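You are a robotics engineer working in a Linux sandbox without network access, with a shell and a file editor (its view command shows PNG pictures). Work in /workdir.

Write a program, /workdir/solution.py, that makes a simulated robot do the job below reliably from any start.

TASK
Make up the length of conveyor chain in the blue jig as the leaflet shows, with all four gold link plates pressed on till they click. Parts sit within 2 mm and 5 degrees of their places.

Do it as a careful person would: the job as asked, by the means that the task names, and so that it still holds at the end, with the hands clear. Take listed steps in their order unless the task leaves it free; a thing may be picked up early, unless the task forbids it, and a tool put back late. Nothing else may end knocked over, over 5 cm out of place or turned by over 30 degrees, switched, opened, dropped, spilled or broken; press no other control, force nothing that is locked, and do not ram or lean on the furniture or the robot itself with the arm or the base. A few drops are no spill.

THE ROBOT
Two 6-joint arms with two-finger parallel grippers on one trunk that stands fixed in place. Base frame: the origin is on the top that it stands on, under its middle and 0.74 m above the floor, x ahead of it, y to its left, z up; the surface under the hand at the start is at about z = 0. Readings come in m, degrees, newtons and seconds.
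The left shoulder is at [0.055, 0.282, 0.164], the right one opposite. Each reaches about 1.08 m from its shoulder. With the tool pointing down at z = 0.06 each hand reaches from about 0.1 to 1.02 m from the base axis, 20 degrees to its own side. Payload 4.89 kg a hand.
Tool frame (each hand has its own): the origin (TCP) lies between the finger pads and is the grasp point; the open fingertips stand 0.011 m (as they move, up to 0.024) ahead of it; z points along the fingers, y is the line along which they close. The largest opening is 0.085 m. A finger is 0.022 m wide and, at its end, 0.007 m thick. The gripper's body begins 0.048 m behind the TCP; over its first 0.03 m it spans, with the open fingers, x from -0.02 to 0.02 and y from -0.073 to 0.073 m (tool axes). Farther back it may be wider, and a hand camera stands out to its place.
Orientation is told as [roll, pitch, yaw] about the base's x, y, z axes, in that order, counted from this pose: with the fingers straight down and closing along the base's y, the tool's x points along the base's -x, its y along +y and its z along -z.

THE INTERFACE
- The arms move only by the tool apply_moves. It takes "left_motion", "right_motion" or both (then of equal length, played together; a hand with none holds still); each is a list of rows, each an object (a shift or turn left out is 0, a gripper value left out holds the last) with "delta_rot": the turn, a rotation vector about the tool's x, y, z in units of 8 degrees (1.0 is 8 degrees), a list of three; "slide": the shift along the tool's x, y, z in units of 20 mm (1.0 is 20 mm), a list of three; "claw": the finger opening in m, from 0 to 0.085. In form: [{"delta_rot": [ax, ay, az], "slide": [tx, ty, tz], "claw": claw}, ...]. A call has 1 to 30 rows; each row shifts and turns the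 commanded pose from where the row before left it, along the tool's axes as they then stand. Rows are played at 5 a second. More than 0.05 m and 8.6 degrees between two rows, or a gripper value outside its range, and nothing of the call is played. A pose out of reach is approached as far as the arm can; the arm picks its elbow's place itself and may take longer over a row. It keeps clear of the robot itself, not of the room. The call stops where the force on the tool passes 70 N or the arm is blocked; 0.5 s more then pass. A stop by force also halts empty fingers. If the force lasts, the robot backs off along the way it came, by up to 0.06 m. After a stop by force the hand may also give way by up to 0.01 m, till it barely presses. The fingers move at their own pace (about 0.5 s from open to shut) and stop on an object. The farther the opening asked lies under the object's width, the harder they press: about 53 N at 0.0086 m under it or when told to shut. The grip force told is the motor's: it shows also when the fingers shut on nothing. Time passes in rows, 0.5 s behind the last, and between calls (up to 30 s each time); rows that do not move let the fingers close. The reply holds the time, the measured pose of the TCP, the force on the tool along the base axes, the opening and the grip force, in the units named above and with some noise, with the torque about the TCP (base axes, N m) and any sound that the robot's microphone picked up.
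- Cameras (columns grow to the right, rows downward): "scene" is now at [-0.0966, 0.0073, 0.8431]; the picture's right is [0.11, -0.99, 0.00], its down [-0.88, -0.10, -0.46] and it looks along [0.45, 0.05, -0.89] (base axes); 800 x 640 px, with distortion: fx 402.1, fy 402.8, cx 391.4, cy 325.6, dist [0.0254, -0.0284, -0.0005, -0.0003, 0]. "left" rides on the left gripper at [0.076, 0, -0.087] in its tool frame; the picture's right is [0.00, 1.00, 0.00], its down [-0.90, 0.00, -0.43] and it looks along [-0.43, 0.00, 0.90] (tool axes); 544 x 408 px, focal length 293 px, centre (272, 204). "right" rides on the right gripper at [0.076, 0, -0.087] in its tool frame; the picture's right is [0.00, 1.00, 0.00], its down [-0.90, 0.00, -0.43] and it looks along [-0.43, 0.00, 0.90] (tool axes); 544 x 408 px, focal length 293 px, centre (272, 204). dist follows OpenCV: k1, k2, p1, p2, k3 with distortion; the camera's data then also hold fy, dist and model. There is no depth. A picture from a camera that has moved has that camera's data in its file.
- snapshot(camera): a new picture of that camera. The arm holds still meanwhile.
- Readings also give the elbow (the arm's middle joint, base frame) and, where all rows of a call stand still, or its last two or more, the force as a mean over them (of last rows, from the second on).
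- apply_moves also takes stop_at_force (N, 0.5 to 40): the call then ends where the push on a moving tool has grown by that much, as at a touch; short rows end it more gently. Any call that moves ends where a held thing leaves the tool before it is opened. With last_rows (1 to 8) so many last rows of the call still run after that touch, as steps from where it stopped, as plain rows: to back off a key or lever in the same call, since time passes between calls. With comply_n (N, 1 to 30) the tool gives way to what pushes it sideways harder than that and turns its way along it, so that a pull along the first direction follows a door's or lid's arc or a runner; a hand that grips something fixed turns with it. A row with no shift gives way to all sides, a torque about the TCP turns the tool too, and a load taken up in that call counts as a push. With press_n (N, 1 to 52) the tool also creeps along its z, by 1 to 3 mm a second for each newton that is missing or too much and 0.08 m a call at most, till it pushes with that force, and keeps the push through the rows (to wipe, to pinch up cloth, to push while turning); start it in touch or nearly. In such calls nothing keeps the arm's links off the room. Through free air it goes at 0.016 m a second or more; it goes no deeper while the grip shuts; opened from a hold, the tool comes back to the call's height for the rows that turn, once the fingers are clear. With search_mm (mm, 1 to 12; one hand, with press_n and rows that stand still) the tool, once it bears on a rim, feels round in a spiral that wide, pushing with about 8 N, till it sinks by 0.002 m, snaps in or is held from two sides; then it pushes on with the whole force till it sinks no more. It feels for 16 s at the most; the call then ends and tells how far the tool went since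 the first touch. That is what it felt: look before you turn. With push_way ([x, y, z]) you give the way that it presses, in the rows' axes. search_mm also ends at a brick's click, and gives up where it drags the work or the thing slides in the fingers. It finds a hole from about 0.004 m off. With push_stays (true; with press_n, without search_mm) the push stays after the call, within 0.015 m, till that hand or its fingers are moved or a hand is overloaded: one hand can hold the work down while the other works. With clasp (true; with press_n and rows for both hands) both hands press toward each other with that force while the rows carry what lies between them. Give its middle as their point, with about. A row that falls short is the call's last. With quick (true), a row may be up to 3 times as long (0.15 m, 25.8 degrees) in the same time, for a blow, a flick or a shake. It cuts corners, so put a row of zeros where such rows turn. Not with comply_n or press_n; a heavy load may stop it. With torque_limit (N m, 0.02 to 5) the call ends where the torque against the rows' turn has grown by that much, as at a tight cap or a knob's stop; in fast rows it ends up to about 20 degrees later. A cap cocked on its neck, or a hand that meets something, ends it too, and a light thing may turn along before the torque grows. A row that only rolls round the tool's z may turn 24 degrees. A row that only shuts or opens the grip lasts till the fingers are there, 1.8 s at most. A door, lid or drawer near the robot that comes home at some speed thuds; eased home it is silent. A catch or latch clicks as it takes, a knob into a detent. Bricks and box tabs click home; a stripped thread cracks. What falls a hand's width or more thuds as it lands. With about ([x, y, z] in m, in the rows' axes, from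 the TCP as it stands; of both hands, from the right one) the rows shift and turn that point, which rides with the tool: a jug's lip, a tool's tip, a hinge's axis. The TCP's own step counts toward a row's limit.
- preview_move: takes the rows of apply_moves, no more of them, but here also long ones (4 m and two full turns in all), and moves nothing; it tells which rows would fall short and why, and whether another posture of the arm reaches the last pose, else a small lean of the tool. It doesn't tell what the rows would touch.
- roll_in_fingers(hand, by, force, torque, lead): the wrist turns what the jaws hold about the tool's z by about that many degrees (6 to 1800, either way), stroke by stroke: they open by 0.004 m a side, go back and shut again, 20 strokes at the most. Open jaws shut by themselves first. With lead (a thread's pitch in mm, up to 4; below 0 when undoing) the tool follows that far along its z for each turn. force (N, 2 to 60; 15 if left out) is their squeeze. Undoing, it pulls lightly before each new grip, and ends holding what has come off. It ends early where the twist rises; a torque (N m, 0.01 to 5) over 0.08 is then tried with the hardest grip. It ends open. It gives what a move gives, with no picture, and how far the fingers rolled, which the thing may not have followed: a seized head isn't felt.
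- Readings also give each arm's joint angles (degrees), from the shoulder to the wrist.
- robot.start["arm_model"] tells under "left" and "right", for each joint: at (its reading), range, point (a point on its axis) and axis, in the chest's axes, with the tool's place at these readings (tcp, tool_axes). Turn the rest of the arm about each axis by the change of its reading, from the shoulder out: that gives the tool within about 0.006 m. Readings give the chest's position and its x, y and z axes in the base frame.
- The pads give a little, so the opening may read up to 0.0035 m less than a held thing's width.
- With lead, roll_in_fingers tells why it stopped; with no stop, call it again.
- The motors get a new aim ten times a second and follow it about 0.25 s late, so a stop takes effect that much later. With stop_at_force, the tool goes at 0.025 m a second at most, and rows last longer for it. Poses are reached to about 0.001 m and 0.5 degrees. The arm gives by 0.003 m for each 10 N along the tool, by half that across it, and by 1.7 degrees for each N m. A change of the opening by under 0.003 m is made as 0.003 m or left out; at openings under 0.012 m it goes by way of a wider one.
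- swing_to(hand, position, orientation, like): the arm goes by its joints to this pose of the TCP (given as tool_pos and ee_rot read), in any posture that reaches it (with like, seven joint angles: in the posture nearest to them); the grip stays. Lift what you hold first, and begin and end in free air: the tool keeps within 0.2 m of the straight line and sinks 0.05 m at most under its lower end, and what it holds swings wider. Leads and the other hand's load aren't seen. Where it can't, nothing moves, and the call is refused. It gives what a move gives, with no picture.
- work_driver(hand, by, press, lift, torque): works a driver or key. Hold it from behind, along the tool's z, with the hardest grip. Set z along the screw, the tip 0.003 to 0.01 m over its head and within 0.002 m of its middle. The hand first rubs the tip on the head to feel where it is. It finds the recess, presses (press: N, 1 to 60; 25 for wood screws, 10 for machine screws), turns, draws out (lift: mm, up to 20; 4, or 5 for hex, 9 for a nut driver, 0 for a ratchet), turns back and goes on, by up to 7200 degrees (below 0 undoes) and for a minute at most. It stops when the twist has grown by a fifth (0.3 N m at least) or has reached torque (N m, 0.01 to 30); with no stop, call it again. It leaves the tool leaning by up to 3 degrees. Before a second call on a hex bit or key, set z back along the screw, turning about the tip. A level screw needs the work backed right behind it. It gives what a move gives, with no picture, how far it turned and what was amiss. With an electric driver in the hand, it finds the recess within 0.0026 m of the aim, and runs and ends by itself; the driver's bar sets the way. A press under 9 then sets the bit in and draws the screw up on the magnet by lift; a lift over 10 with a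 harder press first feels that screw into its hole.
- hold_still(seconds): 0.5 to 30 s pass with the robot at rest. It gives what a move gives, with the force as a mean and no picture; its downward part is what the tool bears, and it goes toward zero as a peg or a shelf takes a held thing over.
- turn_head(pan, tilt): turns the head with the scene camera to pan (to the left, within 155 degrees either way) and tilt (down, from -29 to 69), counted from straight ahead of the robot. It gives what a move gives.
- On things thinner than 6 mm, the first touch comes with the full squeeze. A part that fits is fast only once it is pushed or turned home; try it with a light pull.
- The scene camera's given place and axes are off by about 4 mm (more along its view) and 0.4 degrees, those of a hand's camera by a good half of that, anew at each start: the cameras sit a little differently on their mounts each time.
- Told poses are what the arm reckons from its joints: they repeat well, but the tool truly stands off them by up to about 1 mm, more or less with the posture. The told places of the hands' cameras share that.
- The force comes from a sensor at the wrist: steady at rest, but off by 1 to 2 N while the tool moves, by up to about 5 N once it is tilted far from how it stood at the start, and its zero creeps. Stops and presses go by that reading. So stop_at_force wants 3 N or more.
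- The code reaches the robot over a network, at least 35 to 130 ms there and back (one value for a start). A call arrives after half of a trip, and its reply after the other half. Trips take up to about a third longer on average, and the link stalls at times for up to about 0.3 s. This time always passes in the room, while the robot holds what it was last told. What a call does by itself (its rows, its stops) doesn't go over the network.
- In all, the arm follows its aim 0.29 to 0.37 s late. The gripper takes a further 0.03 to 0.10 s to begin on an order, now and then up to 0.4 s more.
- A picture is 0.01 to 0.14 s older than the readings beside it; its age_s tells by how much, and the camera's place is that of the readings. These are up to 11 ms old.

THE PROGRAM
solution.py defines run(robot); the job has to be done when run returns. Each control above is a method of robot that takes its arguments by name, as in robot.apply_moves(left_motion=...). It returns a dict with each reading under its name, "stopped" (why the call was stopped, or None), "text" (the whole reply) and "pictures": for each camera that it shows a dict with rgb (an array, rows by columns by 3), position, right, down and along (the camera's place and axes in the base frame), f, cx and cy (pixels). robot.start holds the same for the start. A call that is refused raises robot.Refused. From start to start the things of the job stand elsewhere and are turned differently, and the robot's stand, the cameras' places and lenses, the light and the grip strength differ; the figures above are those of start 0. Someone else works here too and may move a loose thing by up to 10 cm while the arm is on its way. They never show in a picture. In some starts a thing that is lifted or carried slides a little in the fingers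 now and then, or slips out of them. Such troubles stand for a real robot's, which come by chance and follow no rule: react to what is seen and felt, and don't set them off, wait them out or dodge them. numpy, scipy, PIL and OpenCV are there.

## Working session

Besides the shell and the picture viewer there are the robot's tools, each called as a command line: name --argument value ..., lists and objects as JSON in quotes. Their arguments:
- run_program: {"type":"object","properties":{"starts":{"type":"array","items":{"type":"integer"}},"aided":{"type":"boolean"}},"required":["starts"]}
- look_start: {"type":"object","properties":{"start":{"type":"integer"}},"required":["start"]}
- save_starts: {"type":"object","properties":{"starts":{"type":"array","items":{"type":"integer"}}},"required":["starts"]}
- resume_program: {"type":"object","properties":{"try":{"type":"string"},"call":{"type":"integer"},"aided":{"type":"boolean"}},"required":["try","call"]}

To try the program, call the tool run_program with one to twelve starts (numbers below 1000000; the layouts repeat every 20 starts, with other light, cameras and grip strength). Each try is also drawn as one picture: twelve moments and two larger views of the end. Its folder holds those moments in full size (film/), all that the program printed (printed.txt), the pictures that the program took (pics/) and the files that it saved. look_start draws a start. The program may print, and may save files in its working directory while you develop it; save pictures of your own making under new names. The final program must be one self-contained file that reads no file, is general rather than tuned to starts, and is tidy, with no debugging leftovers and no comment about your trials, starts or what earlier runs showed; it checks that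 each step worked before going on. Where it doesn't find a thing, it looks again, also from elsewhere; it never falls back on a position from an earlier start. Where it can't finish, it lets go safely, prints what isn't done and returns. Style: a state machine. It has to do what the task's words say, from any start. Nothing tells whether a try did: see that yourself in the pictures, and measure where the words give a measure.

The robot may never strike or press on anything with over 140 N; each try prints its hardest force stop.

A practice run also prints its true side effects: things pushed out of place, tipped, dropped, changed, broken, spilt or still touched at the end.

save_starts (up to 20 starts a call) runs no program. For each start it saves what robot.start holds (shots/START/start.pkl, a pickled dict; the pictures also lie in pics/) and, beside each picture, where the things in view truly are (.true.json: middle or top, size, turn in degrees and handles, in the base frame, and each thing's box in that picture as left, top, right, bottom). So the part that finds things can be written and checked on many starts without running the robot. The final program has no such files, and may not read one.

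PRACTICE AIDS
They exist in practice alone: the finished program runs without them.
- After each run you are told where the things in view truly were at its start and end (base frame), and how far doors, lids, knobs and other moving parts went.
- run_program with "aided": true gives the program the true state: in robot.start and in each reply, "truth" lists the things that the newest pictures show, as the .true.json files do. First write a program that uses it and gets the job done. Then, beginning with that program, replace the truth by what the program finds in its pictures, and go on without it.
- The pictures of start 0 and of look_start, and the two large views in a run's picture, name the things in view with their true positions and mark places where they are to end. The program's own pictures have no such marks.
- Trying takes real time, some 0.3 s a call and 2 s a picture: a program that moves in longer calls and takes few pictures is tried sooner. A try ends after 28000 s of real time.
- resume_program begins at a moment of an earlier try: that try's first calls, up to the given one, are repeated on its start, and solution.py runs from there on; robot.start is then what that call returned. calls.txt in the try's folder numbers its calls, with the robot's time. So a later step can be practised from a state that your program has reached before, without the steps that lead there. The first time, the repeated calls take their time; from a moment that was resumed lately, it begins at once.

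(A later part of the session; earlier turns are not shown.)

```bash
cd /workdir; cat src/30_scene.py src/40_arm.py src/45_cell.py
```

```text
# ---------------------------------------------------------------------------------- survey

def disc(diameter):
    return cv2.getStructuringElement(cv2.MORPH_ELLIPSE, (diameter, diameter))


def opened(mask, diameter):
    return cv2.morphologyEx(mask.astype(np.uint8), cv2.MORPH_OPEN, disc(diameter)) > 0


def closed(mask, diameter):
    return cv2.morphologyEx(mask.astype(np.uint8), cv2.MORPH_CLOSE, disc(diameter)) > 0


def grown(mask, diameter):
    return cv2.dilate(mask.astype(np.uint8), disc(diameter)) > 0


def patches(mask, least):
    """The mask's connected patches of at least so many cells, largest first."""
    _, labels, stats, _ = cv2.connectedComponentsWithStats(mask.astype(np.uint8))
    areas = stats[1:, cv2.CC_STAT_AREA]
    return [labels == label + 1 for label in np.argsort(-areas) if areas[label] >= least]


def hull_of(mask):
    hull = np.zeros(mask.shape, np.uint8)
    cv2.fillConvexPoly(hull, cv2.convexHull(cv2.findNonZero(mask.astype(np.uint8))), 1)
    return hull > 0


@dataclass(eq=False)
class Lead:
    """A spot on the table near which a part of about this kind seems to lie."""
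    spot: np.ndarray
    kind: str
    doubt: float = 0.0
    radius: float = 0.035


class TableMap:
    """A picture laid flat on the table and sorted by colour, with the wood as the reference."""
    CELL = 2 * MM

    def __init__(self, view, robot_spheres):
        self.view = view
        x, y = np.meshgrid(np.arange(-0.1, 1.0, self.CELL), np.arange(-0.9, 0.9, self.CELL), indexing="ij")
        self.grid = np.stack([x, y, np.zeros_like(x)], -1)
        coarse = self.grid[::2, ::2]
        rays = unit(coarse - view.eye)
        seen = view.shows(coarse.reshape(-1, 3)).reshape(rays.shape[:2]) & (rays @ view.pose[:3, 2] > 0)
        for *centre, radius in robot_spheres:
            if not near(centre, view.eye, radius + 0.03):
                seen &= rays @ (centre - view.eye) < np.sqrt(np.sum((centre - view.eye) ** 2) - radius ** 2)
        self.seen = np.kron(seen, np.ones((2, 2), bool))[:x.shape[0], :x.shape[1]]
        light = cv2.GaussianBlur(view.sample(view.project(self.grid)), (0, 0), 0.6)
        red, green, blue = np.log(as_shown(light) + 6).transpose(2, 0, 1)
        middle = self.seen & (x > 0.05) & (x < 0.55) & (np.abs(y) < 0.6)
        warmth, yellowness = red - blue, green - blue
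        wood = np.percentile(warmth[middle], 65)
        self.warmth = warmth - wood
        self.wood = self.seen & (np.abs(self.warmth) < 0.2)
        self.yellowness = yellowness - np.median(yellowness[middle & self.wood])
        share = cv2.blur(self.wood.astype(np.float32), (61, 61))
        near_wood = (cv2.blur(green * self.wood, (61, 61)) + 0.02 * np.median(green[middle & self.wood])) / (share + 0.02)
        self.brightness = green - near_wood
        self.gold = self.seen & (self.yellowness > 0.25)
        self.dark = self.seen & (self.brightness < -0.5) & (self.warmth < -0.15) & ~self.gold
        self.steel = self.seen & (self.warmth < -0.3) & (self.brightness > -0.35)
        self.table = hull_of(patches(opened(self.wood, 9), 1)[0])

    def jig_guesses(self):
        """Poses, either way round, of each blue patch that is as large as the jig."""
        blue = closed(self.table & self.seen & (self.warmth < -1.0), 9)
        for patch in patches(blue, 4000):
            (x, y), (a, b), angle = cv2.minAreaRect(self.grid[patch][:, :2].astype(np.float32) / MM)
            if 300 < max(a, b) < 440 and 80 < min(a, b) < 150:
                middle = self.view.dropped(np.array([x, y, 0]) * MM, JIG_TOP)
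                for turn in (0, 180):
                    yield frame((*middle[:2], 0), (0, 0, angle + turn + 90 * (a < b))) @ frame((0, -0.014, 0))

    def leaflet_patch(self):
        pale = self.table & self.seen & (self.warmth < -0.3) & (self.brightness > 0.15)
        return next(iter(patches(opened(closed(opened(pale, 3), 5), 9), 3000)), None)

    def solids(self):
        """The wall behind the table and the leaflet, each as planes (outward normal, offset)."""
        found = [np.array([[-1, 0, 0, -self.grid[self.table][:, 0].max()]])]
        patch = self.leaflet_patch()
        if patch is not None:
            columns = np.flatnonzero(patch.any(0))
            foot = self.grid[patch.argmax(0)[columns], columns][:, :2]
            way = cv2.fitLine(foot[len(foot) // 4:-len(foot) // 4].astype(np.float32), cv2.DIST_L1, 0, 1e-4, 1e-4).ravel()
            front = np.sign(way[1]) * np.array([-way[1], way[0]])
            along = foot[np.abs((foot - way[2:]) @ front) < 0.015] @ way[:2]
            lean = unit(np.array([*front, 0.5]))
            found.append(np.array([[*lean, lean[:2] @ way[2:]], [0, 0, 1, 0.27],
                                   [*way[:2], 0, along.max() + 0.005], [*-way[:2], 0, 0.005 - along.min()]]))
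        return found

    def leads(self, jig):
        """Where loose parts seem to lie, apart from the jig."""
        free = self.table & ~grown(~self.table, 9)
        flat = carry(inverse(jig), self.view.dropped(self.grid, JIG_TOP / 2)) / MM
        free &= (np.abs(flat[..., 0]) > 191) | (np.abs(flat[..., 1] - 14) > 60)
        leaflet = self.leaflet_patch()
        if leaflet is not None:
            free &= ~grown(hull_of(leaflet), 7)
        off_rest = free.copy()
        for patch in patches(opened(closed((self.dark | grown(self.gold, 7)) & free, 5), 25), 2000):
            box = cv2.boxPoints(cv2.minAreaRect(cv2.findNonZero(patch.astype(np.uint8))))
            off_rest &= ~grown(cv2.fillConvexPoly(np.zeros(patch.shape, np.uint8), box.round().astype(int), 1), 7)
        found = []
        for mask, kind, level, area in ((closed(self.gold & free, 5), "link plate", REST_TOP, 330),
                                        (closed(opened(self.dark & off_rest, 2), 5), "roller link", 0.016, 500),
                                        (closed(opened(self.steel & off_rest, 3), 5), "pin link", 0.008, 750)):
            for patch in patches(opened(mask, 3), 70):
                spots = self.view.dropped(self.grid[patch], level)[:, :2].astype(np.float32)
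                count = max(1, round(len(spots) / area))
                middles = cv2.kmeans(spots, count, None, (cv2.TERM_CRITERIA_MAX_ITER, 20, 0), 3, cv2.KMEANS_PP_CENTERS)[2]
                forked = kind == "pin link" and len(spots) / count > 540
                found += [Lead(spot.astype(float), "carrier link" if forked else kind, int(len(spots) < 0.4 * area))
                          for spot in middles]
        return found

    def clutter(self, but):
        """Whatever lies on the table, but for the thing at the given spot, as spheres."""
        spots = self.grid[::5, ::5][(self.table & self.seen & opened(~self.wood, 3))[::5, ::5]]
        spots = spots[np.linalg.norm(spots[:, :2] - but, axis=1) > 0.06]
        return np.c_[spots[:, :2], np.tile([0.03, 0.018], (len(spots), 1))]

    def free_spots(self):
        """A few spots well inside the table with bare wood all round, the roomiest first."""
        bare = self.table & closed(self.wood, 5)
        room = cv2.distanceTransform(bare.astype(np.uint8), cv2.DIST_L2, 3) * self.CELL
        room *= (self.grid[..., 0] > 0.15) & (self.grid[..., 0] < 0.55) & (np.abs(self.grid[..., 1]) < 0.5)
        spots = []
        while room.max() > 0.06 and len(spots) < 8:
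            spots.append(self.grid[np.unravel_index(room.argmax(), room.shape)][:2])
            room *= np.linalg.norm(self.grid[..., :2] - spots[-1], axis=2) > 0.12
        return spots

# ---------------------------------------------------------------------------------- arms

UPPER_ARM, FOREARM, WRIST, HAND, WRIST_OFFSET = 0.425, 0.392, 0.1, 0.242, 0.134
NEAREST_REACH = 0.255
ROLL_LIMIT = 170.0
AMPLE = 0.03
SHOULDER_BEADS = 23
AIM_STEP = np.array([1, 1, 1, 0.5, 0.5, 0.5])
UP = np.array([0.0, 0.0, 1.0])


def beads(a, b, radius, count):
    """A rod as a row of spheres (x, y, z, radius)."""
    return np.linspace((*a, radius), (*b, radius), count)


def gap_between(spheres, others):
    apart = np.linalg.norm(spheres[:, None, :3] - others[None, :, :3], axis=2)
    return (apart - spheres[:, None, 3] - others[None, :, 3]).min()


MAST = np.vstack([beads((0, 0, 0.01), (0, 0, 0.03), 0.053, 2), beads((0, 0, 0.1), (-0.18, 0, 0.7), 0.022, 24),
                  [(0, 0, 0.06, 0.042)], beads((-0.12, -0.013, 0.1), (0.06, -0.013, 0.1), 0.014, 13),
                  beads((-0.12, 0.013, 0.1), (0.06, 0.013, 0.1), 0.014, 13)])
FINGERS = np.vstack([beads((0, -0.025, -0.02), (0, 0.025, -0.02), 0.018, 3),
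                     beads((0, -0.018, 0.01), (0, 0.018, 0.01), 0.014, 3)])
GRIPPER = np.vstack([beads((0, 0, -0.245), (0, 0, -0.16), 0.043, 4), beads((0, 0, -0.14), (0, 0, -0.085), 0.039, 3),
                     beads((0, -0.05, -0.06), (0, 0.05, -0.06), 0.022, 7), [(-0.04, 0, -0.1, 0.02)],
                     beads((0.08, 0, -0.097), (0.05, 0, -0.11), 0.02, 2), FINGERS])


class Setback(Exception):
    """A step did not go as planned; the text says how."""


class Arm:
    """One arm: its kinematics with the elbow up, and the moves and pictures of its hand."""

    def __init__(self, robot, hand):
        self.robot, self.hand = robot, hand
        self.inward = -1 if hand == "left" else 1
        self.shoulder = np.add(robot.start["chest position"], robot.start["arm_model"][hand]["point"][0])
        self.reply = robot.start
        self.aim = self.pose
        self.mount = inverse(self.pose) @ View(robot.start["pictures"][hand]).pose
        self.jig = None
        self.pan = None
        self.clicks = 0

    # readings

    @property
    def pose(self):
        return frame(self.reply[f"{self.hand}_tool_pos"], self.reply[f"{self.hand}_ee_rot"]) @ FINGERS_DOWN

    @property
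    def opening(self):
        return self.reply[f"{self.hand}_grip_width"]

    @property
    def squeeze(self):
        return self.reply[f"{self.hand}_gripper_force"]

    @property
    def force(self):
        return np.array(self.reply[f"{self.hand}_force"])

    def look(self, screens=()):
        """A picture from the hand's camera, placed by the tool's pose so that both share one error."""
        picture = self.robot.snapshot(camera=self.hand)["pictures"][self.hand]
        view = View(picture, [*screens, (finger_shape(self.opening), self.pose)])
        view.tool, view.pose = self.pose, self.pose @ self.mount
        view.picture = picture  # DBG
        return view

    # kinematics

    def heading(self, point):
        """The direction in which the arm points while its wrist is over this point."""
        dx, dy = point[:2] - self.shoulder[:2]
        offset = np.arcsin(min(1.0, WRIST_OFFSET / np.hypot(dx, dy)))
        return self.inward * ((np.degrees(self.inward * np.arctan2(dy, dx) - offset) + 200) % 360 - 200)

    def roll(self, pose):
        """The last joint's angle, signed so that it grows as the tool's yaw falls."""
        heading = np.radians(self.heading(carry(pose, (0, 0, -HAND))))
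        level = unit(np.cross(pose[:3, 2], (-np.sin(heading), np.cos(heading), 0)))
        return np.degrees(np.arctan2(level @ pose[:3, 1], -level @ pose[:3, 0]))

    def body(self, pose, check=True):
        """The whole arm as spheres, the gripper's last, or None where the pose is out of reach."""
        wrist = carry(pose, (0, 0, -HAND))
        heading = np.radians(self.heading(wrist))
        ahead = np.array([np.cos(heading), np.sin(heading), 0])
        left = np.cross(UP, ahead)
        inner = self.inward * left
        knuckle = wrist - WRIST * unit(np.cross(pose[:3, 2], left))
        out, rise = (knuckle - self.shoulder) @ ahead, knuckle[2] - self.shoulder[2]
        span = np.hypot(out, rise)
        if check and (near(wrist[:2], self.shoulder[:2], NEAREST_REACH) or not 0.125 < span < UPPER_ARM + FOREARM - 0.006):
            return None
        bend = (UPPER_ARM ** 2 + span ** 2 - FOREARM ** 2) / (2 * UPPER_ARM * span)
        lift = np.arctan2(rise, out) + np.arccos(min(bend, 1.0))
        elbow = self.shoulder + UPPER_ARM * (np.cos(lift) * ahead + np.sin(lift) * UP)
        forearm_end = knuckle - 0.127 * inner
        return np.vstack([
            [(*self.shoulder[:2], 0.0, 0.095), (*self.shoulder[:2], 0.04, 0.088)],
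            beads(self.shoulder - 0.1 * UP, self.shoulder + 0.02 * UP, 0.063, 4),
            beads(self.shoulder, self.shoulder + 0.155 * inner, 0.063, 5),
            beads(self.shoulder + 0.138 * inner, elbow + 0.138 * inner, 0.054, 12),
            beads(elbow + 0.155 * inner, elbow, 0.063, 5), beads(elbow, forearm_end, 0.045, 12),
            beads(forearm_end - 0.015 * inner, knuckle, 0.045, 5), beads(knuckle - 0.15 * (wrist - knuckle), wrist, 0.045, 4),
            np.c_[carry(pose, GRIPPER[:, :3]), GRIPPER[:, 3]]])

    def lowest(self, pose):
        """How low the arm comes at this pose, not counting its shoulder."""
        body = self.body(pose, check=False)[SHOULDER_BEADS:]
        return (body[:, 2] - body[:, 3]).min()

    def polar(self, pose):
        """A pose as the wrist's heading and distance, the tool's height, last joint angle and lean."""
        spot = carry(pose, (0, 0, -HAND))
        lean = Rotation.align_vectors([pose[:3, 2]], [-UP])[0]
        yaw = yaw_of(lean.as_matrix().T @ (pose @ FINGERS_DOWN)[:3, :3])
        heading = self.heading(spot)
        wrist_roll = self.roll(pose)
        roll = wrist_roll + (heading - yaw - wrist_roll + 180) % 360 - 180
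        out = np.sqrt(max(np.sum((spot - self.shoulder)[:2] ** 2) - WRIST_OFFSET ** 2, 0))
        return np.r_[heading, out, pose[2, 3], roll, lean.as_rotvec(degrees=True)]

    def from_polar(self, heading, out, z, roll, *lean):
        spot = carry(frame((*self.shoulder[:2], 0), (0, 0, heading)), (out, self.inward * WRIST_OFFSET, 0))
        return at_height(frame(spot) @ twist([0, 0, 0, *lean]) @ tool_pose((0, 0, -HAND), heading - roll), z)

    def parked(self, pan):
        """A resting pose with the arm swung outward by `pan` degrees."""
        return self.from_polar(-self.inward * pan, 0.45, 0.33, 0, 0, 0, 0)

    def course(self, start, goal, corners):
        """Poses, one row apart, on arcs about the shoulder through the corners (heading, distance,
        height); the last joint and the lean change evenly on the way."""
        first, last = self.polar(start), self.polar(goal)
        corners = np.array([first[:3], *corners, last[:3]])
        legs = np.diff(corners, axis=0)
        legs[:, 0] = np.radians(legs[:, 0]) * (np.maximum(corners[1:, 1], corners[:-1, 1]) + 0.03)
        run = np.r_[0, np.cumsum(np.linalg.norm(legs, axis=1) + 1e-9)]
        turn = abs(last[3] - first[3] - last[0] + first[0]) + 1.3 * np.linalg.norm(last[4:] - first[4:])
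        count = int(max(run[-1] / 0.042, turn / 7.5)) + 1
        return [self.from_polar(*(np.interp(share * run[-1], run, axis) for axis in corners.T),
                                *(first + share * (last - first))[3:])
                for share in np.arange(1, count) / count] + [goal]

    # moves

    def play(self, rows, **options):
        self.reply = self.robot.apply_moves(**{f"{self.hand}_motion": rows}, **options)
        self.clicks += len(re.findall(r"heard: .*(?:snap|click)", self.reply["text"]))
        if self.reply["stopped"]:
            self.aim = self.pose
        if "heard" in self.reply["text"] or self.reply["stopped"] and "as was asked" not in self.reply["stopped"]:  # DBG
            print("  !", self.reply["time"], re.findall(r"heard: (.*)", self.reply["text"]), (self.reply["stopped"] or "")[:150], self.pose[:3, 3] / MM, self.opening)  # DBG
        return self.reply["stopped"]

    def rows_to(self, goal, pace):
        """Rows for a straight move from the aim to the goal, which becomes the new aim."""
        step = untwist(inverse(self.aim) @ goal)
        count = int(max(np.linalg.norm(step[:3]) * MM / pace, np.linalg.norm(step[3:]) / 8.3)) + 1
        self.aim = goal
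        return [{"slide": (twist(step * -i / count)[:3, :3] @ step[:3] / count / 20).tolist(),
                 "delta_rot": (step[3:] / count / 8).tolist()} for i in range(count)]

    def move(self, *goals, pace=0.048, claw=None, settle=1, **options):
        """Move straight from goal to goal. Returns why the move was stopped, or None."""
        aim = self.aim
        rows = [row for goal in goals for row in self.rows_to(goal, pace)] + [{} for _ in range(settle)]
        if claw is not None:
            rows[0]["claw"] = float(claw)
        try:
            for first in range(0, len(rows), 30):
                if self.play(rows[first:first + 30], **options):
                    return self.reply["stopped"]
        except self.robot.Refused as refusal:
            self.aim = self.pose if first else aim
            raise Setback(str(refusal)) from None
        return None

    def go(self, *goals, within=0.003, **options):
        """A move through free air, which has to arrive."""
        stopped = self.move(*goals, **options)
        for _ in range(3):
            miss = untwist(inverse(self.pose) @ goals[-1])
            distance, angle = np.linalg.norm(miss[:3]) * MM, np.linalg.norm(miss[3:])
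            if not stopped and distance < within and angle < 1:
                return
            self.aim = self.pose
            if stopped or distance > 0.025:
                break
            stopped = self.move(goals[-1])
        raise Setback(stopped or f"the {self.hand} arm fell short")

    def lower(self, goal, heights, pace=0.005, touch=5, way=UP):
        """Feel down to each of the heights over the goal in turn; returns whether it met something.
        The motors aim in steps of 1 mm and half a degree, so errors are taken out in such steps."""
        for height in heights:
            if self.move(shifted(goal, *height * way), pace=pace, stop_at_force=touch):
                if "left the tool" in self.reply["stopped"]:
                    raise Setback("it slipped out of the fingers")
                return True
            if "out of reach" in self.reply["text"]:
                self.aim = self.pose
                raise Setback(f"the {self.hand} arm cannot get down there")
            here = frame(self.aim[:3, 3])
            error = untwist(inverse(here) @ self.pose @ inverse(self.aim) @ here) / AIM_STEP
            self.aim = here @ twist(np.trunc(error + 0.38 * np.sign(error)) * AIM_STEP) @ inverse(here) @ self.aim
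        return False

    def sink(self, z, touch):
        """Feel straight down to the height z. Each touch makes the aim take up what the tool has
        given sideways, so that the next push follows the lead of a chamfer."""
        for _ in range(6):
            before = self.pose[2, 3]
            self.lower(at_height(self.aim, z), [0], pace=0.002, touch=touch)
            if self.pose[2, 3] < z + 0.003 or before - self.pose[2, 3] < 0.0007:
                break

    def search(self):
        """Feel round for the way in, straight down."""
        self.play([{}, {}], press_n=8, search_mm=2.5, push_way=(-self.pose[2, :3]).tolist())
        self.aim = self.pose

    def can_follow(self, poses):
        """Ask the robot whether the hand can pass through these poses."""
        steps = [untwist(inverse(a) @ b) for a, b in zip([self.aim, *poses], poses)]
        rows = [{"slide": (step[:3] / 20).tolist(), "delta_rot": (step[3:] / 8).tolist()} for step in steps]
        return "fall short" not in self.robot.preview_move(**{f"{self.hand}_motion": rows})["text"]

    def grip(self, opening):
        self.play([{"claw": float(opening)}, {}])

ARM_MARGIN = 0.010
ABOVE_PARTS = 0.06
LEEWAY = np.array([(1, 1), (1, -1), (-1, -1), (-1, 1)]) * 2.5 * MM


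class Cell:
    """Both arms and what stands round them; plans and makes the moves through free air."""
    PARKING = (150, 165, 110)

    def __init__(self, robot):
        self.arms = [Arm(robot, "right"), Arm(robot, "left")]
        self.solids = []

    def other(self, arm):
        return self.arms[1 - self.arms.index(arm)]

    def clearance(self, arm, pose, other_body):
        """The least gap between the arm at this pose and anything else; below zero won't do."""
        body = arm.body(pose)
        if body is None or abs(arm.roll(pose)) > ROLL_LIMIT:
            return -1.0
        gaps = [gap_between(body, MAST), gap_between(body, other_body) - ARM_MARGIN,
                gap_between(body[-len(GRIPPER):], body[:SHOULDER_BEADS])]
        gaps += [((body[:, :3] @ planes[:, :3].T - planes[:, 3]).max(1) - body[:, 3]).min() for planes in self.solids]
        return min(gaps)

    def room_for(self, arm, poses):
        """The clearance at these poses and the parking pan of the other arm that gives it."""
        other, best = self.other(arm), (-1.0, None)
        for pan in sorted(self.PARKING, key=lambda pan: pan != other.pan):
            other_body = other.body(other.parked(pan))
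            gap = min(min(self.clearance(arm, pose, other_body) for pose in poses), AMPLE)
            if gap > best[0] + 0.002:
                best = gap, pan
            if gap == AMPLE:
                break
        return best

    def crowding(self, arm, poses):
        """A cost that grows as the room at these poses runs out; infinite where there is none."""
        gap = self.room_for(arm, poses)[0]
        return np.inf if gap < 0 else 5 * (1 - gap / AMPLE) ** 3

    def effort(self, arm, poses):
        """A cost for going to these poses, which favours room, the arm in use and a small turn."""
        turn = abs(arm.roll(poses[0]) - arm.roll(arm.aim))
        return self.crowding(arm, poses) + 0.6 * (arm.pan is not None) + turn / 600 + (arm.roll(poses[0]) / 250) ** 4

    def spheres(self):
        """The whole robot as it stands, a little enlarged."""
        return np.vstack([MAST] + [arm.body(arm.pose, check=False) for arm in self.arms]) + (0, 0, 0, 0.01)

    def routes(self, arm, goal):
        """Courses to the goal: those that keep clear, shortest first, then the one that comes nearest to it."""
        other = self.other(arm)
        other_body = other.body(other.aim, check=False)
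        (heading0, out0, z0), (heading1, out1, z1) = arm.polar(arm.aim)[:3], arm.polar(goal)[:3]
        levels = sorted({max(z, min(z0, z1)) for z in (0, 0.2, 0.33)} | {max(z0, z1)})
        plans = [[]] + [[(heading0, out0, max(z, z0)), (heading1, out1, max(z, z1))] for z in levels]
        for z in levels:
            for out in (0.28, 0.36, 0.46):
                plans.append([((heading0 + heading1) / 2, out, z)])
                plans.append([(heading0, out, max(z, z0)), (heading1, out, max(z, z1))])
            plans += [[(heading0, out1, z)], [(heading1, out0, z)]]
            plans += [[tuple(arm.polar(tool_pose((0.3, y, z)))[:3])] for y in (-0.15, 0.0, 0.15)]
        ends = min(max(self.clearance(arm, arm.aim, other_body), 0), self.clearance(arm, goal, other_body))
        low = min(arm.lowest(arm.aim), arm.lowest(goal), ABOVE_PARTS) - 0.004
        wanted, best = min(AMPLE, 0.8 * ends), (-0.01, None)
        for poses in sorted((arm.course(arm.aim, goal, plan) for plan in plans), key=len):
            if min(map(arm.lowest, poses)) > low:
                gap = min(self.clearance(arm, pose, other_body) for pose in poses)
                if gap >= wanted:
                    yield poses
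                elif gap > best[0]:
                    best = gap, poses
        if best[1] is not None:
            yield best[1]

    def follow(self, arm, goal, then=(), **options):
        """Take the first route that the robot agrees to, with leeway for `then`; False where there is none."""
        sways = [shifted(pose, *sway) for last in then for pose in (goal, last) for sway in LEEWAY]
        for poses in islice(self.routes(arm, goal), 4):
            if arm.can_follow([*poses[::-len(poses) // 20][::-1], *sways]):
                arm.pan = None
                arm.go(*poses, **options)
                return True
        return False

    def park(self, arm, pan=PARKING[0]):
        if arm.pan != pan:
            if not self.follow(arm, arm.parked(pan), within=0.008):
                arm.pan = None
                arm.go(shifted(arm.aim, dz=0.04), within=0.008)
                raise Setback(f"there is no free way for the {arm.hand} arm")
            arm.pan = pan

    def park_both(self):
        for arm in sorted(self.arms, key=lambda arm: arm.pan is not None):
            self.park(arm)

    def travel(self, arm, goal, then=(), **options):
        """Bring the hand to the goal, with the other arm parked so as to leave room for `then` too.
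        Returns False, with this arm unmoved, where there is no room."""
        gap, pan = self.room_for(arm, [goal, *then])
        if gap < 0:
            return False
        self.park(self.other(arm), pan)
        return self.follow(arm, goal, then, **options)
```

```bash
cd /workdir; cat src/50_grips.py src/60_measure.py src/65_plans.py; cat dev/dbg.py dev/m_drop.py dev/m_from.py
```

```text
# ---------------------------------------------------------------------------------- grips and seats

HOVER = 0.085
CARRY = 0.064


@dataclass(eq=False)
class Grip:
    """A way to hold a part: the tool's pose in the part's frame, and the width between the pads."""
    hold: np.ndarray
    width: float
    cost: float

    def finger_points(self, part, play):
        """Points that fill the room which the fingers need to close on the part from `play` wider."""
        ends = [(x, y, 0) for x in np.linspace(-0.011, 0.011, 6) for y in np.linspace(0.001, 0.007 + play / 2, 4)]
        flanks = [(x, y, -back) for x in (-0.011, 0, 0.011) for y in (0.002, 0.008, 0.013 + play / 2)
                  for back in (0.008, 0.016, 0.024, 0.032)]
        finger = np.array(ends + flanks) + (0, self.width / 2, fingertip_reach(self.width))
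        return carry(part @ self.hold, np.vstack([finger, finger * (1, -1, 1)]))

    def lowest_knuckle(self, part):
        """How low the gripper comes, not counting its fingers."""
        body = GRIPPER[:-len(FINGERS)]
        return (carry(part @ self.hold, body[:, :3])[:, 2] - body[:, 3]).min()

    def repeats(self, part, grasp):
        """Whether the fingertips would come to much the same places as at that pose of the tool."""
        own, tip = part @ self.hold, (0, 0, fingertip_reach(self.width))
        return near(carry(own, tip), carry(grasp, tip), 0.009) and abs(own[:3, 1] @ grasp[:3, 1]) > 0.94


def grips(turn, width, point, depth, leans=(0,), cost=0.0, corner=False):
    """Grips (all mm) that close across the part or, with turn 90, along it. The part's `point` lies
    `depth` behind the fingertips' middle, or behind their lower corner, and the tool leans about
    the closing line."""
    back = frame((0, 0, depth * MM - fingertip_reach(width * MM)))
    return [Grip(frame(np.multiply(point, MM), (0, lean, turn)) @ tool_pose((-0.011 * corner * np.sign(lean), 0, 0), flip) @ back,
                 width * MM, cost + abs(lean) / 30) for lean in leans for flip in (0, 180)]


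LEANS = (-20, 20, -35, 35)
BY_THE_PINS = grips(90, 41.3, (0, 0, 30), 10) + grips(90, 41.3, (0, 0, 30), 10, LEANS, 2)
PLACING_GRIPS = {"carrier link": BY_THE_PINS, "pin link": BY_THE_PINS,
                 "roller link": grips(0, 23, (0, 0, 26), 23.5) + grips(0, 23, (0, 0, 26), 8, (0, *LEANS), 2),
                 "link plate": grips(0, 23, (0, 0, 2), 1.7)}
PRESSING_HOLD = frame((0, 0, PLATE_THICK + fingertip_reach(0.012))) @ FINGERS_DOWN

ALL_ROUND, FROM_THE_PINS, FROM_ABOVE = range(-180, 180, 8), range(-112, 113, 8), range(-63, 64, 9)
TURNING_PIN_LINKS = [*grips(90, 41.3, (0, 0, 20), 5, FROM_THE_PINS), *grips(90, 41.3, (0, 0, 20), -1, FROM_THE_PINS),
                     *grips(90, 56.75, (0, 0, 2), 4, ALL_ROUND, 0.5),
                     *(grip for x in (-15.875, 15.875) for grip in grips(0, 9.5, (x, 0, 26), 6, FROM_THE_PINS))]
TURNING_GRIPS = {
    "carrier link": TURNING_PIN_LINKS, "pin link": TURNING_PIN_LINKS,
    "roller link": [*(grip for z in (2.25, 26.3) for grip in grips(90, 56.75, (0, 0, z), 4, ALL_ROUND)),
                    *(grip for x in (-15.875, 0, 15.875) for grip in grips(0, 25, (x, 0, 26), 6, FROM_ABOVE))],
    "link plate": [*grips(90, 56.75, (0, 0, 0.3), 0, FROM_ABOVE, corner=True), *grips(90, 56.75, (0, 0, 2), 4, range(-88, 89, 8)),
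                   *(grip for x in (-15.875, 0, 15.875) for grip in grips(0, 25, (x, 0, 0.3), 0, FROM_ABOVE, corner=True))]}


def resting(kind, up):
    """The pose in which a part rests on a level top when this direction of its own points up."""
    pose = np.eye(4)
    pose[:3, :3] = Rotation.align_vectors([UP], [up])[0].as_matrix()
    points = carry(pose, TUMBLED_SHAPES[kind].sharp[:, :3])
    return shifted(pose, *-(points.min(0) + points.max(0))[:2] / 2, -points[:, 2].min())


ON_ITS_SIDE = (0, 0.977, -0.215)
TUMBLES = {"carrier link": [ON_ITS_SIDE, (0.974, -0.073, -0.215), (-0.974, -0.073, -0.215), (0, -0.55, -0.835), (0, 0, -1)],
           "pin link": [ON_ITS_SIDE, (0, 0, -1)], "roller link": [(0, 1, 0)], "link plate": []}


@dataclass(eq=False)
class Seat:
    """Where one part belongs in the jig."""
    kind: str
    number: int
    pitches: int
    z: float
    filled: bool = False
    setbacks: int = 0

    def __str__(self):
        return f"{self.kind} {self.number}"

    def pose(self, jig):
        return jig @ frame((self.pitches * PITCH, 0, self.z))

    def poses(self, jig):
        """The seat's pose either way round, except for a carrier link, whose fork has one way."""
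        return [self.pose(jig)] + [self.pose(jig) @ HALF_TURN] * (self.kind != "carrier link")

    def holds(self, part, jig):
        """Whether a part at this pose is in the seat; a link plate may still wait to be pressed on."""
        limits = (1.8, 1.8, 6, 10, 10, 4) if self.kind == "link plate" else (1.8, 1.8, 1.8, 4, 4, 4)
        return any((np.abs(untwist(inverse(pose) @ part)) < limits).all() for pose in self.poses(jig))


def seats_in_order():
    layers = (("carrier link", (-3, 1), JIG_TOP), ("pin link", (-1, 3), JIG_TOP),
              ("roller link", (-4, -2, 0, 2, 4), JIG_TOP + PLATE_THICK),
              ("link plate", (-3, -1, 1, 3), JIG_TOP + PLATE_THICK + ROLLER_HEIGHT))
    return [Seat(kind, number, pitches, z) for kind, places, z in layers for number, pitches in enumerate(places, 1)]

# ---------------------------------------------------------------------------------- measuring

CLEAR, SURE, FAIR = 0.72, 0.62, 0.52


def best_of(fits):
    return max(fits, key=lambda fit: fit.score, default=Fit(np.eye(4), 0.0, 0))


def find_jig(table):
    return best_of(table.view.fit(JIG, guess, (10, 10, 0.5, 0.2, 0.2, 3)) for guess in table.jig_guesses())


def agree(sightings, mount, jig):
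    """The camera's mount and the jig's pose that suit all sightings (view, fit) best, and the pixels
    by which these still differ."""
    level = frame((*jig[:2, 3], 0), (0, 0, yaw_of(jig)))
    points = [view.outline(JIG, fit.pose)[0] for view, fit in sightings]
    pixels = [view.project(carry(fit.pose, own)) for (view, fit), own in zip(sightings, points)]

    def misfit(step):
        misses = [0.15 * step / (3, 3, 3, 0.4, 0.4, 0.4, 50, 50, 1, 0.2, 0.2, 10)]
        for (view, _), own, seen in zip(sightings, points, pixels):
            view.pose = view.tool @ mount @ twist(step[:6])
            misses.append((view.project(carry(level @ twist(step[6:]), own)) - seen).ravel() / len(own) ** 0.5)
        return np.concatenate(misses)

    step = least_squares(misfit, np.zeros(12), diff_step=1e-4, x_scale=1.0).x
    return mount @ twist(step[:6]), level @ twist(step[6:]), np.linalg.norm(misfit(step)) / len(sightings) ** 0.5


def calibrate(cell, arm, jig):
    """Look at the jig from all round, and solve for its pose and for where the camera truly sits."""
    stations = [jig @ frame((along, 0, HOVER), (0, lean, 90 + turn)) @ FINGERS_DOWN
                for along, turn, lean in ((0, 0, 0), (0, 0, -30), (0.1, 90, 0), (-0.1, -90, 0), (0, 180, 0))]
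    sightings = []
    for station in sorted(stations, key=lambda pose: -arm.inward * arm.roll(pose)):
        if cell.travel(arm, station, claw=0.085):
            view = arm.look()
            guesses = sweep([view], JIG, [jig], 0.025, 3)
            sightings.append((view, best_of(view.fit(JIG, guess, (5, 5, 5, 2, 2, 2)) for guess in guesses)))
    for _ in range(3):
        clear = [(view, fit) for view, fit in sightings if fit.score > SURE]
        if len(clear) < 3:
            raise Setback(f"the {arm.hand} camera did not get a clear sight of the jig")
        mount, jig, discord = agree(clear, arm.mount, jig)
        print("calib", arm.hand, untwist(inverse(arm.mount) @ mount), jig[:3, 3] / MM, f"{yaw_of(jig):.2f} {discord:.2f}", np.array([fit.score for _, fit in sightings]))  # DBG
        for view, _ in sightings:
            view.pose = view.tool @ mount
        sightings = [(view, view.fit(JIG, jig, (2, 2, 2, 1, 1, 1))) for view, _ in sightings]
    for view, fit in sightings:  # DBG
        dbg("jig", view, JIG, fit, jig)  # DBG
    if discord > 1.5:
        raise Setback(f"the {arm.hand} camera's sights of the jig do not agree")
    arm.mount, arm.jig = mount, jig


LYING_FLAT = (3, 3, 0.5, 0.2, 0.2, 6)
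LYING_ANYHOW = (8, 8, 8, 15, 15, 15)


def shape_of(kind, pose):
    return (SHAPES if tilt_of(pose) < 20 else TUMBLED_SHAPES)[kind]


def face_up(kind, pose):
    """Roller links and link plates are the same either way up; take them as lying face up."""
    if kind in THICKNESS and pose[2, 2] < 0:
        return pose @ frame((0, 0, THICKNESS[kind]), (180, 0, 0))
    return pose


def weighed(view, kind, fit, floor):
    """The fit, marked down as far as the part would be out of sight, and void where it would be
    sunk in the table or would be a carrier link without its fork."""
    shape, eye = shape_of(kind, fit.pose), carry(inverse(fit.pose), view.eye)
    exposed = fit.count / max(np.sum(~shape.hides(shape.edges(eye)[0], eye)), 1)
    sunk = carry(fit.pose, TUMBLED_SHAPES[kind].sharp[:, :3])[:, 2].min() < floor - 0.004
    forkless = kind == "carrier link" and view.judge(shape_of("pin link", fit.pose), fit.pose).score > fit.score + 0.17
    return Fit(fit.pose, 0.0 if sunk or forkless else fit.score * min(exposed / 0.7, 1.0), fit.count)


def find_flat(view, kind, lead, floor):
    """The best fit of a part that stands upright on the table, or of a link plate on its rest."""
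    turns = range(0, 360 if kind == "carrier link" else 180, 6)
    levels = (REST_TOP, 0) if kind == "link plate" else (0,)
    guesses = [frame((*lead.spot, floor + level), (0, 0, turn)) for level in levels for turn in turns]
    return best_of(weighed(view, kind, view.fit(SHAPES[kind], guess, LYING_FLAT), floor)
                   for guess in sweep([view], SHAPES[kind], guesses, lead.radius, 6))


def borne_out(views, kind, guess, floor):
    """Fit one pose to all views; the view that likes it least gives the score."""
    guess = face_up(kind, guess)
    pose = views[0].fit(shape_of(kind, guess), guess, LYING_ANYHOW, reaches=(6, 4, 3, 2, 1.5), also=views[1:]).pose
    fits = (view.fit(shape_of(kind, pose), pose, (0.3, 0.3, 0.1, 0.1, 0.1, 0.1), reaches=(1.5,)) for view in views)
    worst = min((weighed(view, kind, fit, floor) for view, fit in zip(views, fits)), key=lambda fit: fit.score)
    return Fit(face_up(kind, pose), worst.score, worst.count)


def tumbled_guesses(views, kind, lead, floor, levels):
    """Batches of poses in which a part may lie: first at rest on the table, then in any attitude
    with its lowest point near one of the levels."""
    def likely(some_views, ups, level, step):
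        guesses = [frame((*lead.spot, floor + level), (0, 0, turn)) @ rest
                   for rest in [resting(kind, up) for up in ups] for turn in range(0, 360, step)]
        return sweep(some_views, TUMBLED_SHAPES[kind], guesses, lead.radius, 16, 2 * MM)

    yield likely(views, [UP, *TUMBLES[kind]], 0, 5)
    rolls = range(0, {"carrier link": 331, "pin link": 181}.get(kind, 91), 30)
    for level in levels:
        for some_views in (views, views[:1], views[1:]):
            yield likely(some_views, [frame(rpy=(roll, pitch, 0))[2, :3] for roll in rolls for pitch in (0, -24, 24, -55, 55)], level, 12)


def find_anyhow(views, kind, lead, floor, levels, hunches):
    """The best fit of a part that lies near the lead in any way at all."""
    jolts = [twist(size * step) for step in np.diag([5, 5, 5, 8, 8, 8]) for size in (-2, -1, 1, 2)]
    best, jolted = best_of([]), []
    for guesses in chain([hunches], tumbled_guesses(views, kind, lead, floor, levels)):
        fit = best_of(borne_out(views, kind, guess, floor) for guess in guesses)
        while fit.score > 0.38 and not any(alike(fit.pose, pose, 0.002, 4) for pose in jolted):
            jolted.append(fit.pose)
            fit = best_of([fit, *(borne_out(views, kind, fit.pose @ jolt, floor) for jolt in jolts)])
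        best = best_of([best, fit])
        if best.score > CLEAR:
            break
    return best


def find_in_hand(view, kind, grip, held):
    """How a part sits in the fingers; it may have slid or swung between the pads."""
    pads = view.tool @ frame((0, 0, fingertip_reach(grip.width) - 0.008))
    shape, slack = SHAPES[kind], (2, 0.5, 2, 0.5, 4, 2)
    fit = view.fit(shape, view.tool @ held, slack, pads)
    if fit.score < 0.7:
        slides = [pads @ twist((dx, 0, dz, 0, swing, 0)) @ inverse(pads) @ view.tool @ held
                  for dx, dz, swing in product((-6, -3, 0, 3, 6), (-3, 0, 3, 6, 9), (-16, -8, 0, 8, 16))]
        rough = sorted((view.fit(shape, guess, slack, pads, (4,)) for guess in slides), key=lambda fit: -fit.score)
        fit = best_of([fit] + [view.fit(shape, guess.pose, slack, pads) for guess in rough[:6]])
    return fit

# ---------------------------------------------------------------------------------- planning a pick

SWING_HEIGHT = 0.14
PLACING_PLAY, TURNING_PLAY = 0.008, 0.014


@dataclass(eq=False)
class Plan:
    """Which arm takes a part by which grip; `landing` is where it is set down, if not in the jig."""
    cost: float
    arm: Arm
    grip: Grip
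    landing: np.ndarray = None

    @property
    def opening(self):
        """The opening that lets the fingers pass the part."""
        return self.grip.width + (PLACING_PLAY if self.landing is None else TURNING_PLAY)


def way_up(grasp):
    """The steepest way that keeps a part midway between the fingers, per unit of height."""
    way = UP - grasp[2, 1] * grasp[:3, 1]
    return way / max(way[2], 0.3)


def over(arm, grasp):
    """The pose from which a part is looked at for the last time and the fingers go down."""
    rise = max(0.06 if tilt_of(grasp) < 160 else 0.035, HOVER - grasp[2, 3], ABOVE_PARTS - arm.lowest(grasp))
    return shifted(grasp, *rise * way_up(grasp))


def headroom(arm, pose, clutter):
    """The gap that the arm, but for its fingers, keeps from the table and from what lies on it."""
    body = arm.body(pose, check=False)[SHOULDER_BEADS:-len(FINGERS)]
    return min((body[:, 2] - body[:, 3]).min(), gap_between(body, clutter))


def landing_for(cell, arm, start, hold, rest, spots, clutter):
    """The nearest pose on one of the free spots in which a held part can be set down, or None."""
    landings = [frame((*spot, arm.jig[2, 3]), (0, 0, turn)) @ rest for spot in spots for turn in range(0, 360, 45)]
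    landings.sort(key=lambda pose: np.linalg.norm(untwist(inverse(start) @ pose @ hold) * (1, 1, 1, 3, 3, 3)))
    for landing in landings:
        tool = landing @ hold
        if headroom(arm, tool, clutter) > 0.004 and cell.crowding(arm, [tool, at_height(tool, SWING_HEIGHT)]) < 0.2:
            return landing
    return None


class Planner:
    """The ways to take one part as it lies, leaving out the grasps that have failed before."""

    def __init__(self, cell, table, assembly, jig, seat, part, fumbles):
        self.cell, self.table, self.assembly, self.jig = cell, table, assembly, jig
        self.seat, self.part, self.fumbles = seat, part, fumbles
        self.clutter = table.clutter(part[:2, 3])

    def usable(self, grip, play):
        """Whether the fingers get past the table, the jig and what is in it."""
        if any(grip.repeats(self.part, grasp) for grasp in self.fumbles):
            return False
        points = carry(inverse(self.jig), grip.finger_points(self.part, play))
        return (points[:, 2] - np.maximum(self.assembly.heights(points), 0)).min() > -0.0015

    def placing(self):
        """Ways to take an upright part straight to its seat."""
        plans = []
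        for grip, arm in product(PLACING_GRIPS[self.seat.kind], self.cell.arms):
            grasp = self.part @ grip.hold
            if tilt_of(self.part) < 35 and self.usable(grip, PLACING_PLAY):
                cost = grip.cost + self.cell.effort(arm, [over(arm, grasp), grasp, shifted(grasp, dz=CARRY)])
                cost += min(self.cell.crowding(arm, [pose @ grip.hold]) for pose in self.seat.poses(arm.jig))
                plans.append(Plan(cost + 3 * (headroom(arm, grasp, self.clutter) < 0.002), arm, grip))
        return sorted((plan for plan in plans if plan.cost < np.inf), key=lambda plan: plan.cost)

    def turning(self, rests):
        """Ways to take the part and set it down in the open in one of the rests (cost, pose): the hand
        leans one way to take it and the other way to set it down."""
        kind, part, floor, spots = self.seat.kind, self.part, self.jig[2, 3], self.table.free_spots()
        swings = []
        for grip in TURNING_GRIPS[kind]:
            if grip.lowest_knuckle(part) > floor + 0.004 and tilt_of(part @ grip.hold) > 110 and self.usable(grip, TURNING_PLAY):
                pinch = max(floor + 0.002 - grip.finger_points(part, TURNING_PLAY)[:, 2].min(), 0)
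                for cost, rest in rests:
                    lean = 180 - min(tilt_of(part @ grip.hold), tilt_of(rest @ grip.hold))
                    drop = max(-grip.finger_points(rest, TURNING_PLAY)[:, 2].min(), 0)
                    if lean < 78 and grip.lowest_knuckle(rest) > 0.004 and drop < (0.012 if kind == "link plate" else 0.002):
                        swings.append((cost + lean / 20 + 0.5 * (grip.width > 0.05) + 200 * (drop + pinch), grip, rest))
        swings.sort(key=lambda swing: swing[0])
        for (least, most), (cost, grip, rest), arm in product(((0, 2), (2, np.inf)), swings, self.cell.arms):
            grasp = part @ grip.hold
            if headroom(arm, grasp, self.clutter) > 0.004 and least <= self.cell.crowding(arm, [over(arm, grasp), grasp]) < most:
                landing = landing_for(self.cell, arm, grasp, grip.hold, rest, spots, self.clutter)
                if landing is not None:
                    yield Plan(cost, arm, grip, landing)

    def to_seat(self):
        """Straight to the seat, or else stood up first; where one swing won't do for that, the part
        is laid on its side or just brought out into the open."""
        kind, up = self.seat.kind, self.part[2, :3]
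        rests = [(0, resting(kind, UP))] + [(0, resting(kind, -UP))] * (kind in THICKNESS) + [(20, resting(kind, up))]
        rests += [(20 if up @ side > 0.8 else 10, resting(kind, side)) for side in TUMBLES[kind][:1]]
        return chain(self.placing(), islice(self.turning(rests), 16))

    def to_overturn(self):
        """Swing a link plate past the upright and let it tip onto its other face; one that does not
        lie flat on the table, with room round it, is brought out into the open first."""
        rests = [(20, resting("link plate", UP))]
        if self.part[2, 3] < 0.004 and tilt_of(self.part) < 5:
            rests += [((140 - tilt) / 6, resting("link plate", frame(rpy=(0, tilt, turn))[:3, 2]))
                      for tilt in range(106, 137, 5) for turn in range(0, 360, 90)]
        return islice(self.turning(rests), 16)


np.set_printoptions(precision=2, suppress=True, linewidth=200)
DBG_N = [0]


def dbg(tag, view, shape, fit, ref=None):
    DBG_N[0] += 1
    print(f"  #{DBG_N[0]} {tag} score {fit.score:.2f} n {fit.count} at", fit.pose[:3, 3] / MM, f"yaw {yaw_of(fit.pose):.1f} tilt {tilt_of(fit.pose):.1f}",
          "" if ref is None else untwist(inverse(ref) @ fit.pose))
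    im = view.image[..., ::-1]
    im = cv2.resize(np.clip(im * 130 / np.percentile(im, 70), 0, 255).astype(np.uint8), None, fx=2, fy=2, interpolation=cv2.INTER_CUBIC)
    P, T = view.outline(shape, fit.pose)
    c = view.size / 2
    if len(P):
        px, n, o, s = view.edges_near(fit.pose, P, T, 1.5)
        c = (px.min(0) + px.max(0)) / 2
        for u, a, b in zip(px, o, s):
            cv2.circle(im, tuple(np.round((u + .5) * 2 - .5).astype(int)), 1, (0, 255, 0) if abs(a) < .75 and b > 1.2 * view.faint else (0, 0, 255), -1)
    if isinstance(shape, Shape) and shape is not JIG and fit.score > 0.5:
        x, y = ((np.clip(c, 100, view.size - 100) - 100) * 2).astype(int)
        im = im[y:y + 400, x:x + 400]
    else:
        im = cv2.resize(im, (533, 400), interpolation=cv2.INTER_AREA)
    im = np.ascontiguousarray(im[::-1, ::-1])
    cv2.putText(im, f"{DBG_N[0]} {tag} {fit.score:.2f}", (5, 18), 0, 0.6, (0, 255, 255), 2)
    cv2.imwrite(f"d{DBG_N[0]:03d}_{tag}.jpg", im)


def dump(job, views, hunches, by_the_jig, fit):
    import pickle
    truth = job.robot.snapshot(camera=job.arm.hand).get("truth") if "truth" in job.robot.start else None
    pickle.dump(dict(views=[(dict(v.picture), v.pose, v.tool) for v in views], jig=job.arm.jig, kind=job.seat.kind, hunches=hunches,
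                     filled=[s.filled for s in job.seats], lead=(job.lead.spot, job.lead.radius), by=by_the_jig, truth=truth,
                     fit=(fit.pose, fit.score), let_go=job.let_go_at), open(f"s{DBG_N[0] + 1:03d}.pkl", "wb"))
    if truth:
        mid = carry(fit.pose, np.mean([f(TUMBLED_SHAPES[job.seat.kind].sharp[:, :3], 0) for f in (np.min, np.max)], 0))
        print("  truth", [(t["centre"], t["yaw"], t["tilt"]) for t in truth if t["name"] == job.seat.kind and near(t["centre"][:2], job.lead.spot, job.lead.radius + .03)], "fit mid", mid / MM)

class DropJob(Job):
    def __init__(self, robot):
        super().__init__(robot)
        self.rng = np.random.default_rng(int(abs(sum(robot.start["left_tool_pos"]) + robot.start["pictures"]["scene"]["f"]) * 1e4) + SEED)
        self.dropped = set()

    def bring(self):
        key = (self.seat.kind, self.seat.number)
        if key in self.dropped or self.rng.random() > RATE:
            self.dropped.add(key)
            return super().bring()
        self.dropped.add(key)
        r, arm = self.rng, self.arm
        for _ in range(20):
            if r.random() < OVER_JIG:
                part = arm.jig @ frame((r.uniform(-.19, .19), r.uniform(-.05, .08), CARRY - .002), (0, 0, r.uniform(0, 360)))
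            else:
                spots = self.table.free_spots()
                part = frame((*spots[r.integers(len(spots))], .08), (0, 0, r.uniform(0, 360))) @ frame(rpy=(r.choice([-1, 1]) * r.uniform(35, 65), r.uniform(-20, 20), 0))
            tool = part @ inverse(self.held)
            if arm.lowest(tool) > .058 and self.cell.crowding(arm, [tool]) < .1 and self.cell.travel(arm, tool):
                break
        print("  DROP", self.seat, (inverse(arm.jig) @ part)[:3, 3] / MM, round(tilt_of(part)))
        arm.grip(.085)
        raise Setback("test drop")


def run(robot):
    import contextlib
    with open("log.txt", "w") as log, contextlib.redirect_stdout(log):
        DropJob(robot).run()
    print("".join(l[:80].rstrip() + "\n" for l in open("log.txt") if not l.startswith(("  ", "[", "calib", "LOST")) and "test drop" not in l)[-900:])

def run(robot):
    import contextlib
    st = dict(robot.hold_still(seconds=0.5))
    st["arm_model"] = {"left": {"point": [[.06, .42, 0]]}, "right": {"point": [[.06, -.42, 0]]}}
    st["pictures"] = {h: robot.snapshot(camera=h)["pictures"][h] for h in ("left", "right", "scene")}
    robot.start = st
    job = JOB(robot)
    for seat in job.seats[:FILLED]:
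        seat.filled = True
    plain, empty, G = calibrate, JIG, job.assembly
    G.sharp = empty.sharp

    def patched(cell, arm, jig):
        globals()["JIG"] = G
        try:
            plain(cell, arm, jig)
        finally:
            globals()["JIG"] = empty
    globals()["calibrate"] = patched
    with open("log.txt", "w") as log, contextlib.redirect_stdout(log):
        job.run()
    print("".join(l[:80].rstrip() + "\n" for l in open("log.txt") if not l.startswith(("  ", "[", "calib", "LOST")) and "test drop" not in l)[-700:])
    r = robot.snapshot(camera="scene")
    print([(t["name"][:6], t["centre"][1], t["tilt"]) for t in r.get("truth", []) if t["tilt"] > 3])
```

```bash
cd /workdir; grep -nE "touched|pressed|  !|gripped|grip " runs/024_start14/log.txt | cut -c1-220 | head -70; cat dev/st.py
```

```text
21:  grip 0.1 right 0.023 0 None
23:  gripped 0.0216 46.2 [ 0.59  0.08  0.25  0.   -0.19 -0.02]
31:  grip 0.0 right 0.023 0 None
33:  gripped 0.022 45.8 [ 0.54  0.38  0.12 -0.    0.   -0.18]
38:  touched [-0.    0.55 -1.51  0.05 -0.11 -0.04] [-0.5 -0.2  0.8]
39:  ! 661.6 ['snap']  [309.9  35.3  73.3] 0.0124
40:  pressed [1] [ 0.2   0.35 -0.21  0.15 -0.01 -0.04] [-4.4 -5.2 20.4] 0.0124 7.700000000000013
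43:  grip 0.1 right 0.023 0 None
45:  gripped 0.0216 45.9 [ 0.11  0.02  0.34 -0.1   0.1  -0.2 ]
53:  grip 0.0 left 0.023 0 None
55:  gripped 0.0216 45.9 [ 0.08 -0.4   0.16 -0.    0.08 -0.08]
60:  touched [-0.11 -0.36  0.2   0.06  0.15 -0.23] [-1.3 -0.3  0.6]
61:  ! 764.7 [] stopped in row 3 (left hand): the force on the tool passed its limit at 70 N (the readings are from after the stop); the commanded pose is now the mea [310.7 -28.4  71.9] 0.0124
62:  pressed [0] [-0.31  0.04  1.1  -0.44  0.15 -0.23] [ 1.1 -0.4  0.6] 0.0124 0.0
71:  grip 20.2 right 0.025 3 (array([0.47, 0.26, 0.  ]), 0, 0)
73:  gripped 0.0236 45.8 [ 0.18  0.2  -0.26 -0.05 -0.09 -0.19]
77:  grip 6.7 left 0.025 63 (array([0.44, 0.38, 0.03]), 121, 58)
79:  gripped 0.0236 46.0 [-0.45 -0.15 -0.39 -0.01  0.11  0.16]
83:  grip 0.0 left 0.023 0 None
85:  gripped 0.0216 46.2 [-0.25 -0.19  0.04 -0.   -0.11  0.01]
90:  touched [ 0.41 -0.14 -1.78  0.02 -0.1   0.26] [-0.8 -0.4  1. ]
91:  ! 925.6 ['snap']  [310.5 -28.8  72.9] 0.0124
92:  pressed [1] [ 0.51 -0.44 -0.28  0.02 -0.1   0.36] [-5.1  5.3 28.5] 0.0124 10.500000000000023
95:  grip 0.2 left 0.023 0 None
97:  gripped 0.0216 45.9 [-0.57  0.17  0.23  0.   -0.   -0.19]
105:  grip 0.1 left 0.023 0 None
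107:  gripped 0.0216 45.3 [-0.42  0.03 -0.06  0.1  -0.02  0.11]
112:  touched [-0.41 -0.24 -0.04 -0.17 -0.07 -0.24] [-0.5 -1.   0.8]
113:  pressed [1] [-1.01  0.66 -0.05 -0.37 -0.17 -0.14] [-6.7  9.2 56. ] 0.0121 24.00000000000002
114:  ! 1022.9 [] stopped in row 2 (left hand): the held thing left the tool; the commanded pose is now the measured one [309.5 -91.7  75.5] 0.0101
123:  grip 20.1 right 0.025 2 (array([ 0.5 , -0.36,  0.  ]), 0, 0)
125:  gripped 0.0 33.0 [ 0.51  0.07 -7.06 -0.09 -0.54  0.1 ]
134:  grip 20.0 right 0.025 0 (array([ 0.51, -0.36,  0.  ]), 0, 0)
136:  gripped 0.0216 46.3 [ 0.09  0.03 -0.66  0.07 -0.18  0.28]
140:  grip 6.7 right 0.025 63 (array([ 0.51, -0.36,  0.03]), 121, 58)
142:  gripped 0.0236 45.9 [-0.12 -0.35 -0.01 -0.09 -0.28  0.1 ]
146:  grip 0.1 right 0.023 0 None
148:  gripped 0.0216 46.1 [ 0.24  0.34  0.12 -0.    0.1  -0.11]
153:  touched [-0.47  0.04 -1.5   0.16  0.05  0.14] [0.9 0.1 1. ]
154:  ! 1217.8 ['snap']  [310.7 -91.8  73.2] 0.0121
155:  pressed [2] [-0.16 -0.37 -0.2   0.06  0.15  0.14] [-3.7 -3.  23.2] 0.0121 7.700000000000013
158:  grip 0.2 right 0.023 0 None
160:  gripped 0.0236 45.5 [-0.57 -0.92  0.18 -0.19  0.3   0.04]
168:  grip 0.2 right 0.023 0 None
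170:  gripped 0.0216 46.0 [ 0.16 -0.8  -0.    0.   -0.01 -0.04]
175:  touched [ 0.09  0.62 -1.42 -0.09  0.2   0.  ] [ 1.  -0.6  1.5]
176:  ! 1310.0 ['snap']  [ 311.4 -154.4   73.2] 0.0128
177:  pressed [3] [-0.61 -1.08 -0.02 -0.19  0.21 -0.2 ] [-7.  -4.7 41.8] 0.0128 13.600000000000014
import sys,re,glob,numpy as np
for run in sys.argv[1:]:
  for d in sorted(glob.glob(f'/workdir/runs/{run}*')):
    L=open(d+'/log.txt').read()
    num=lambda s:[float(x) for x in re.findall(r'-?\d+\.?\d*',s)]
    sc={t:[float(x) for x in re.findall(rf' {t} score (\S+)',L)] for t in('locate','approach','held','seat','placed')}
    pl=np.abs([num(x) for x in re.findall(r' placed .*(\[.*\])\n',L)] or [[0]*6]).max(0)
    so=np.abs([num(x) for x in re.findall(r'seat off (.*)',L)] or [[0]*6]).max(0)
    dn=np.abs([num(x) for x in re.findall(r'down (\[.*?\])',L)] or [[0]*3]).max(0)
    print(d.split('/')[-1],' '.join(f'{t[:3]} {min(v or [0]):.2f}' for t,v in sc.items()),'placed',pl[[0,1,2,5]],'seat',so[:3],'down',dn,'search',L.count('  search'),'snap',L.count("['snap']")-L.count("pressed ['snap']"),'press',[round(num(x)[8]) for x in re.findall(r'pressed \[.*?\] (.*)',L)])
```

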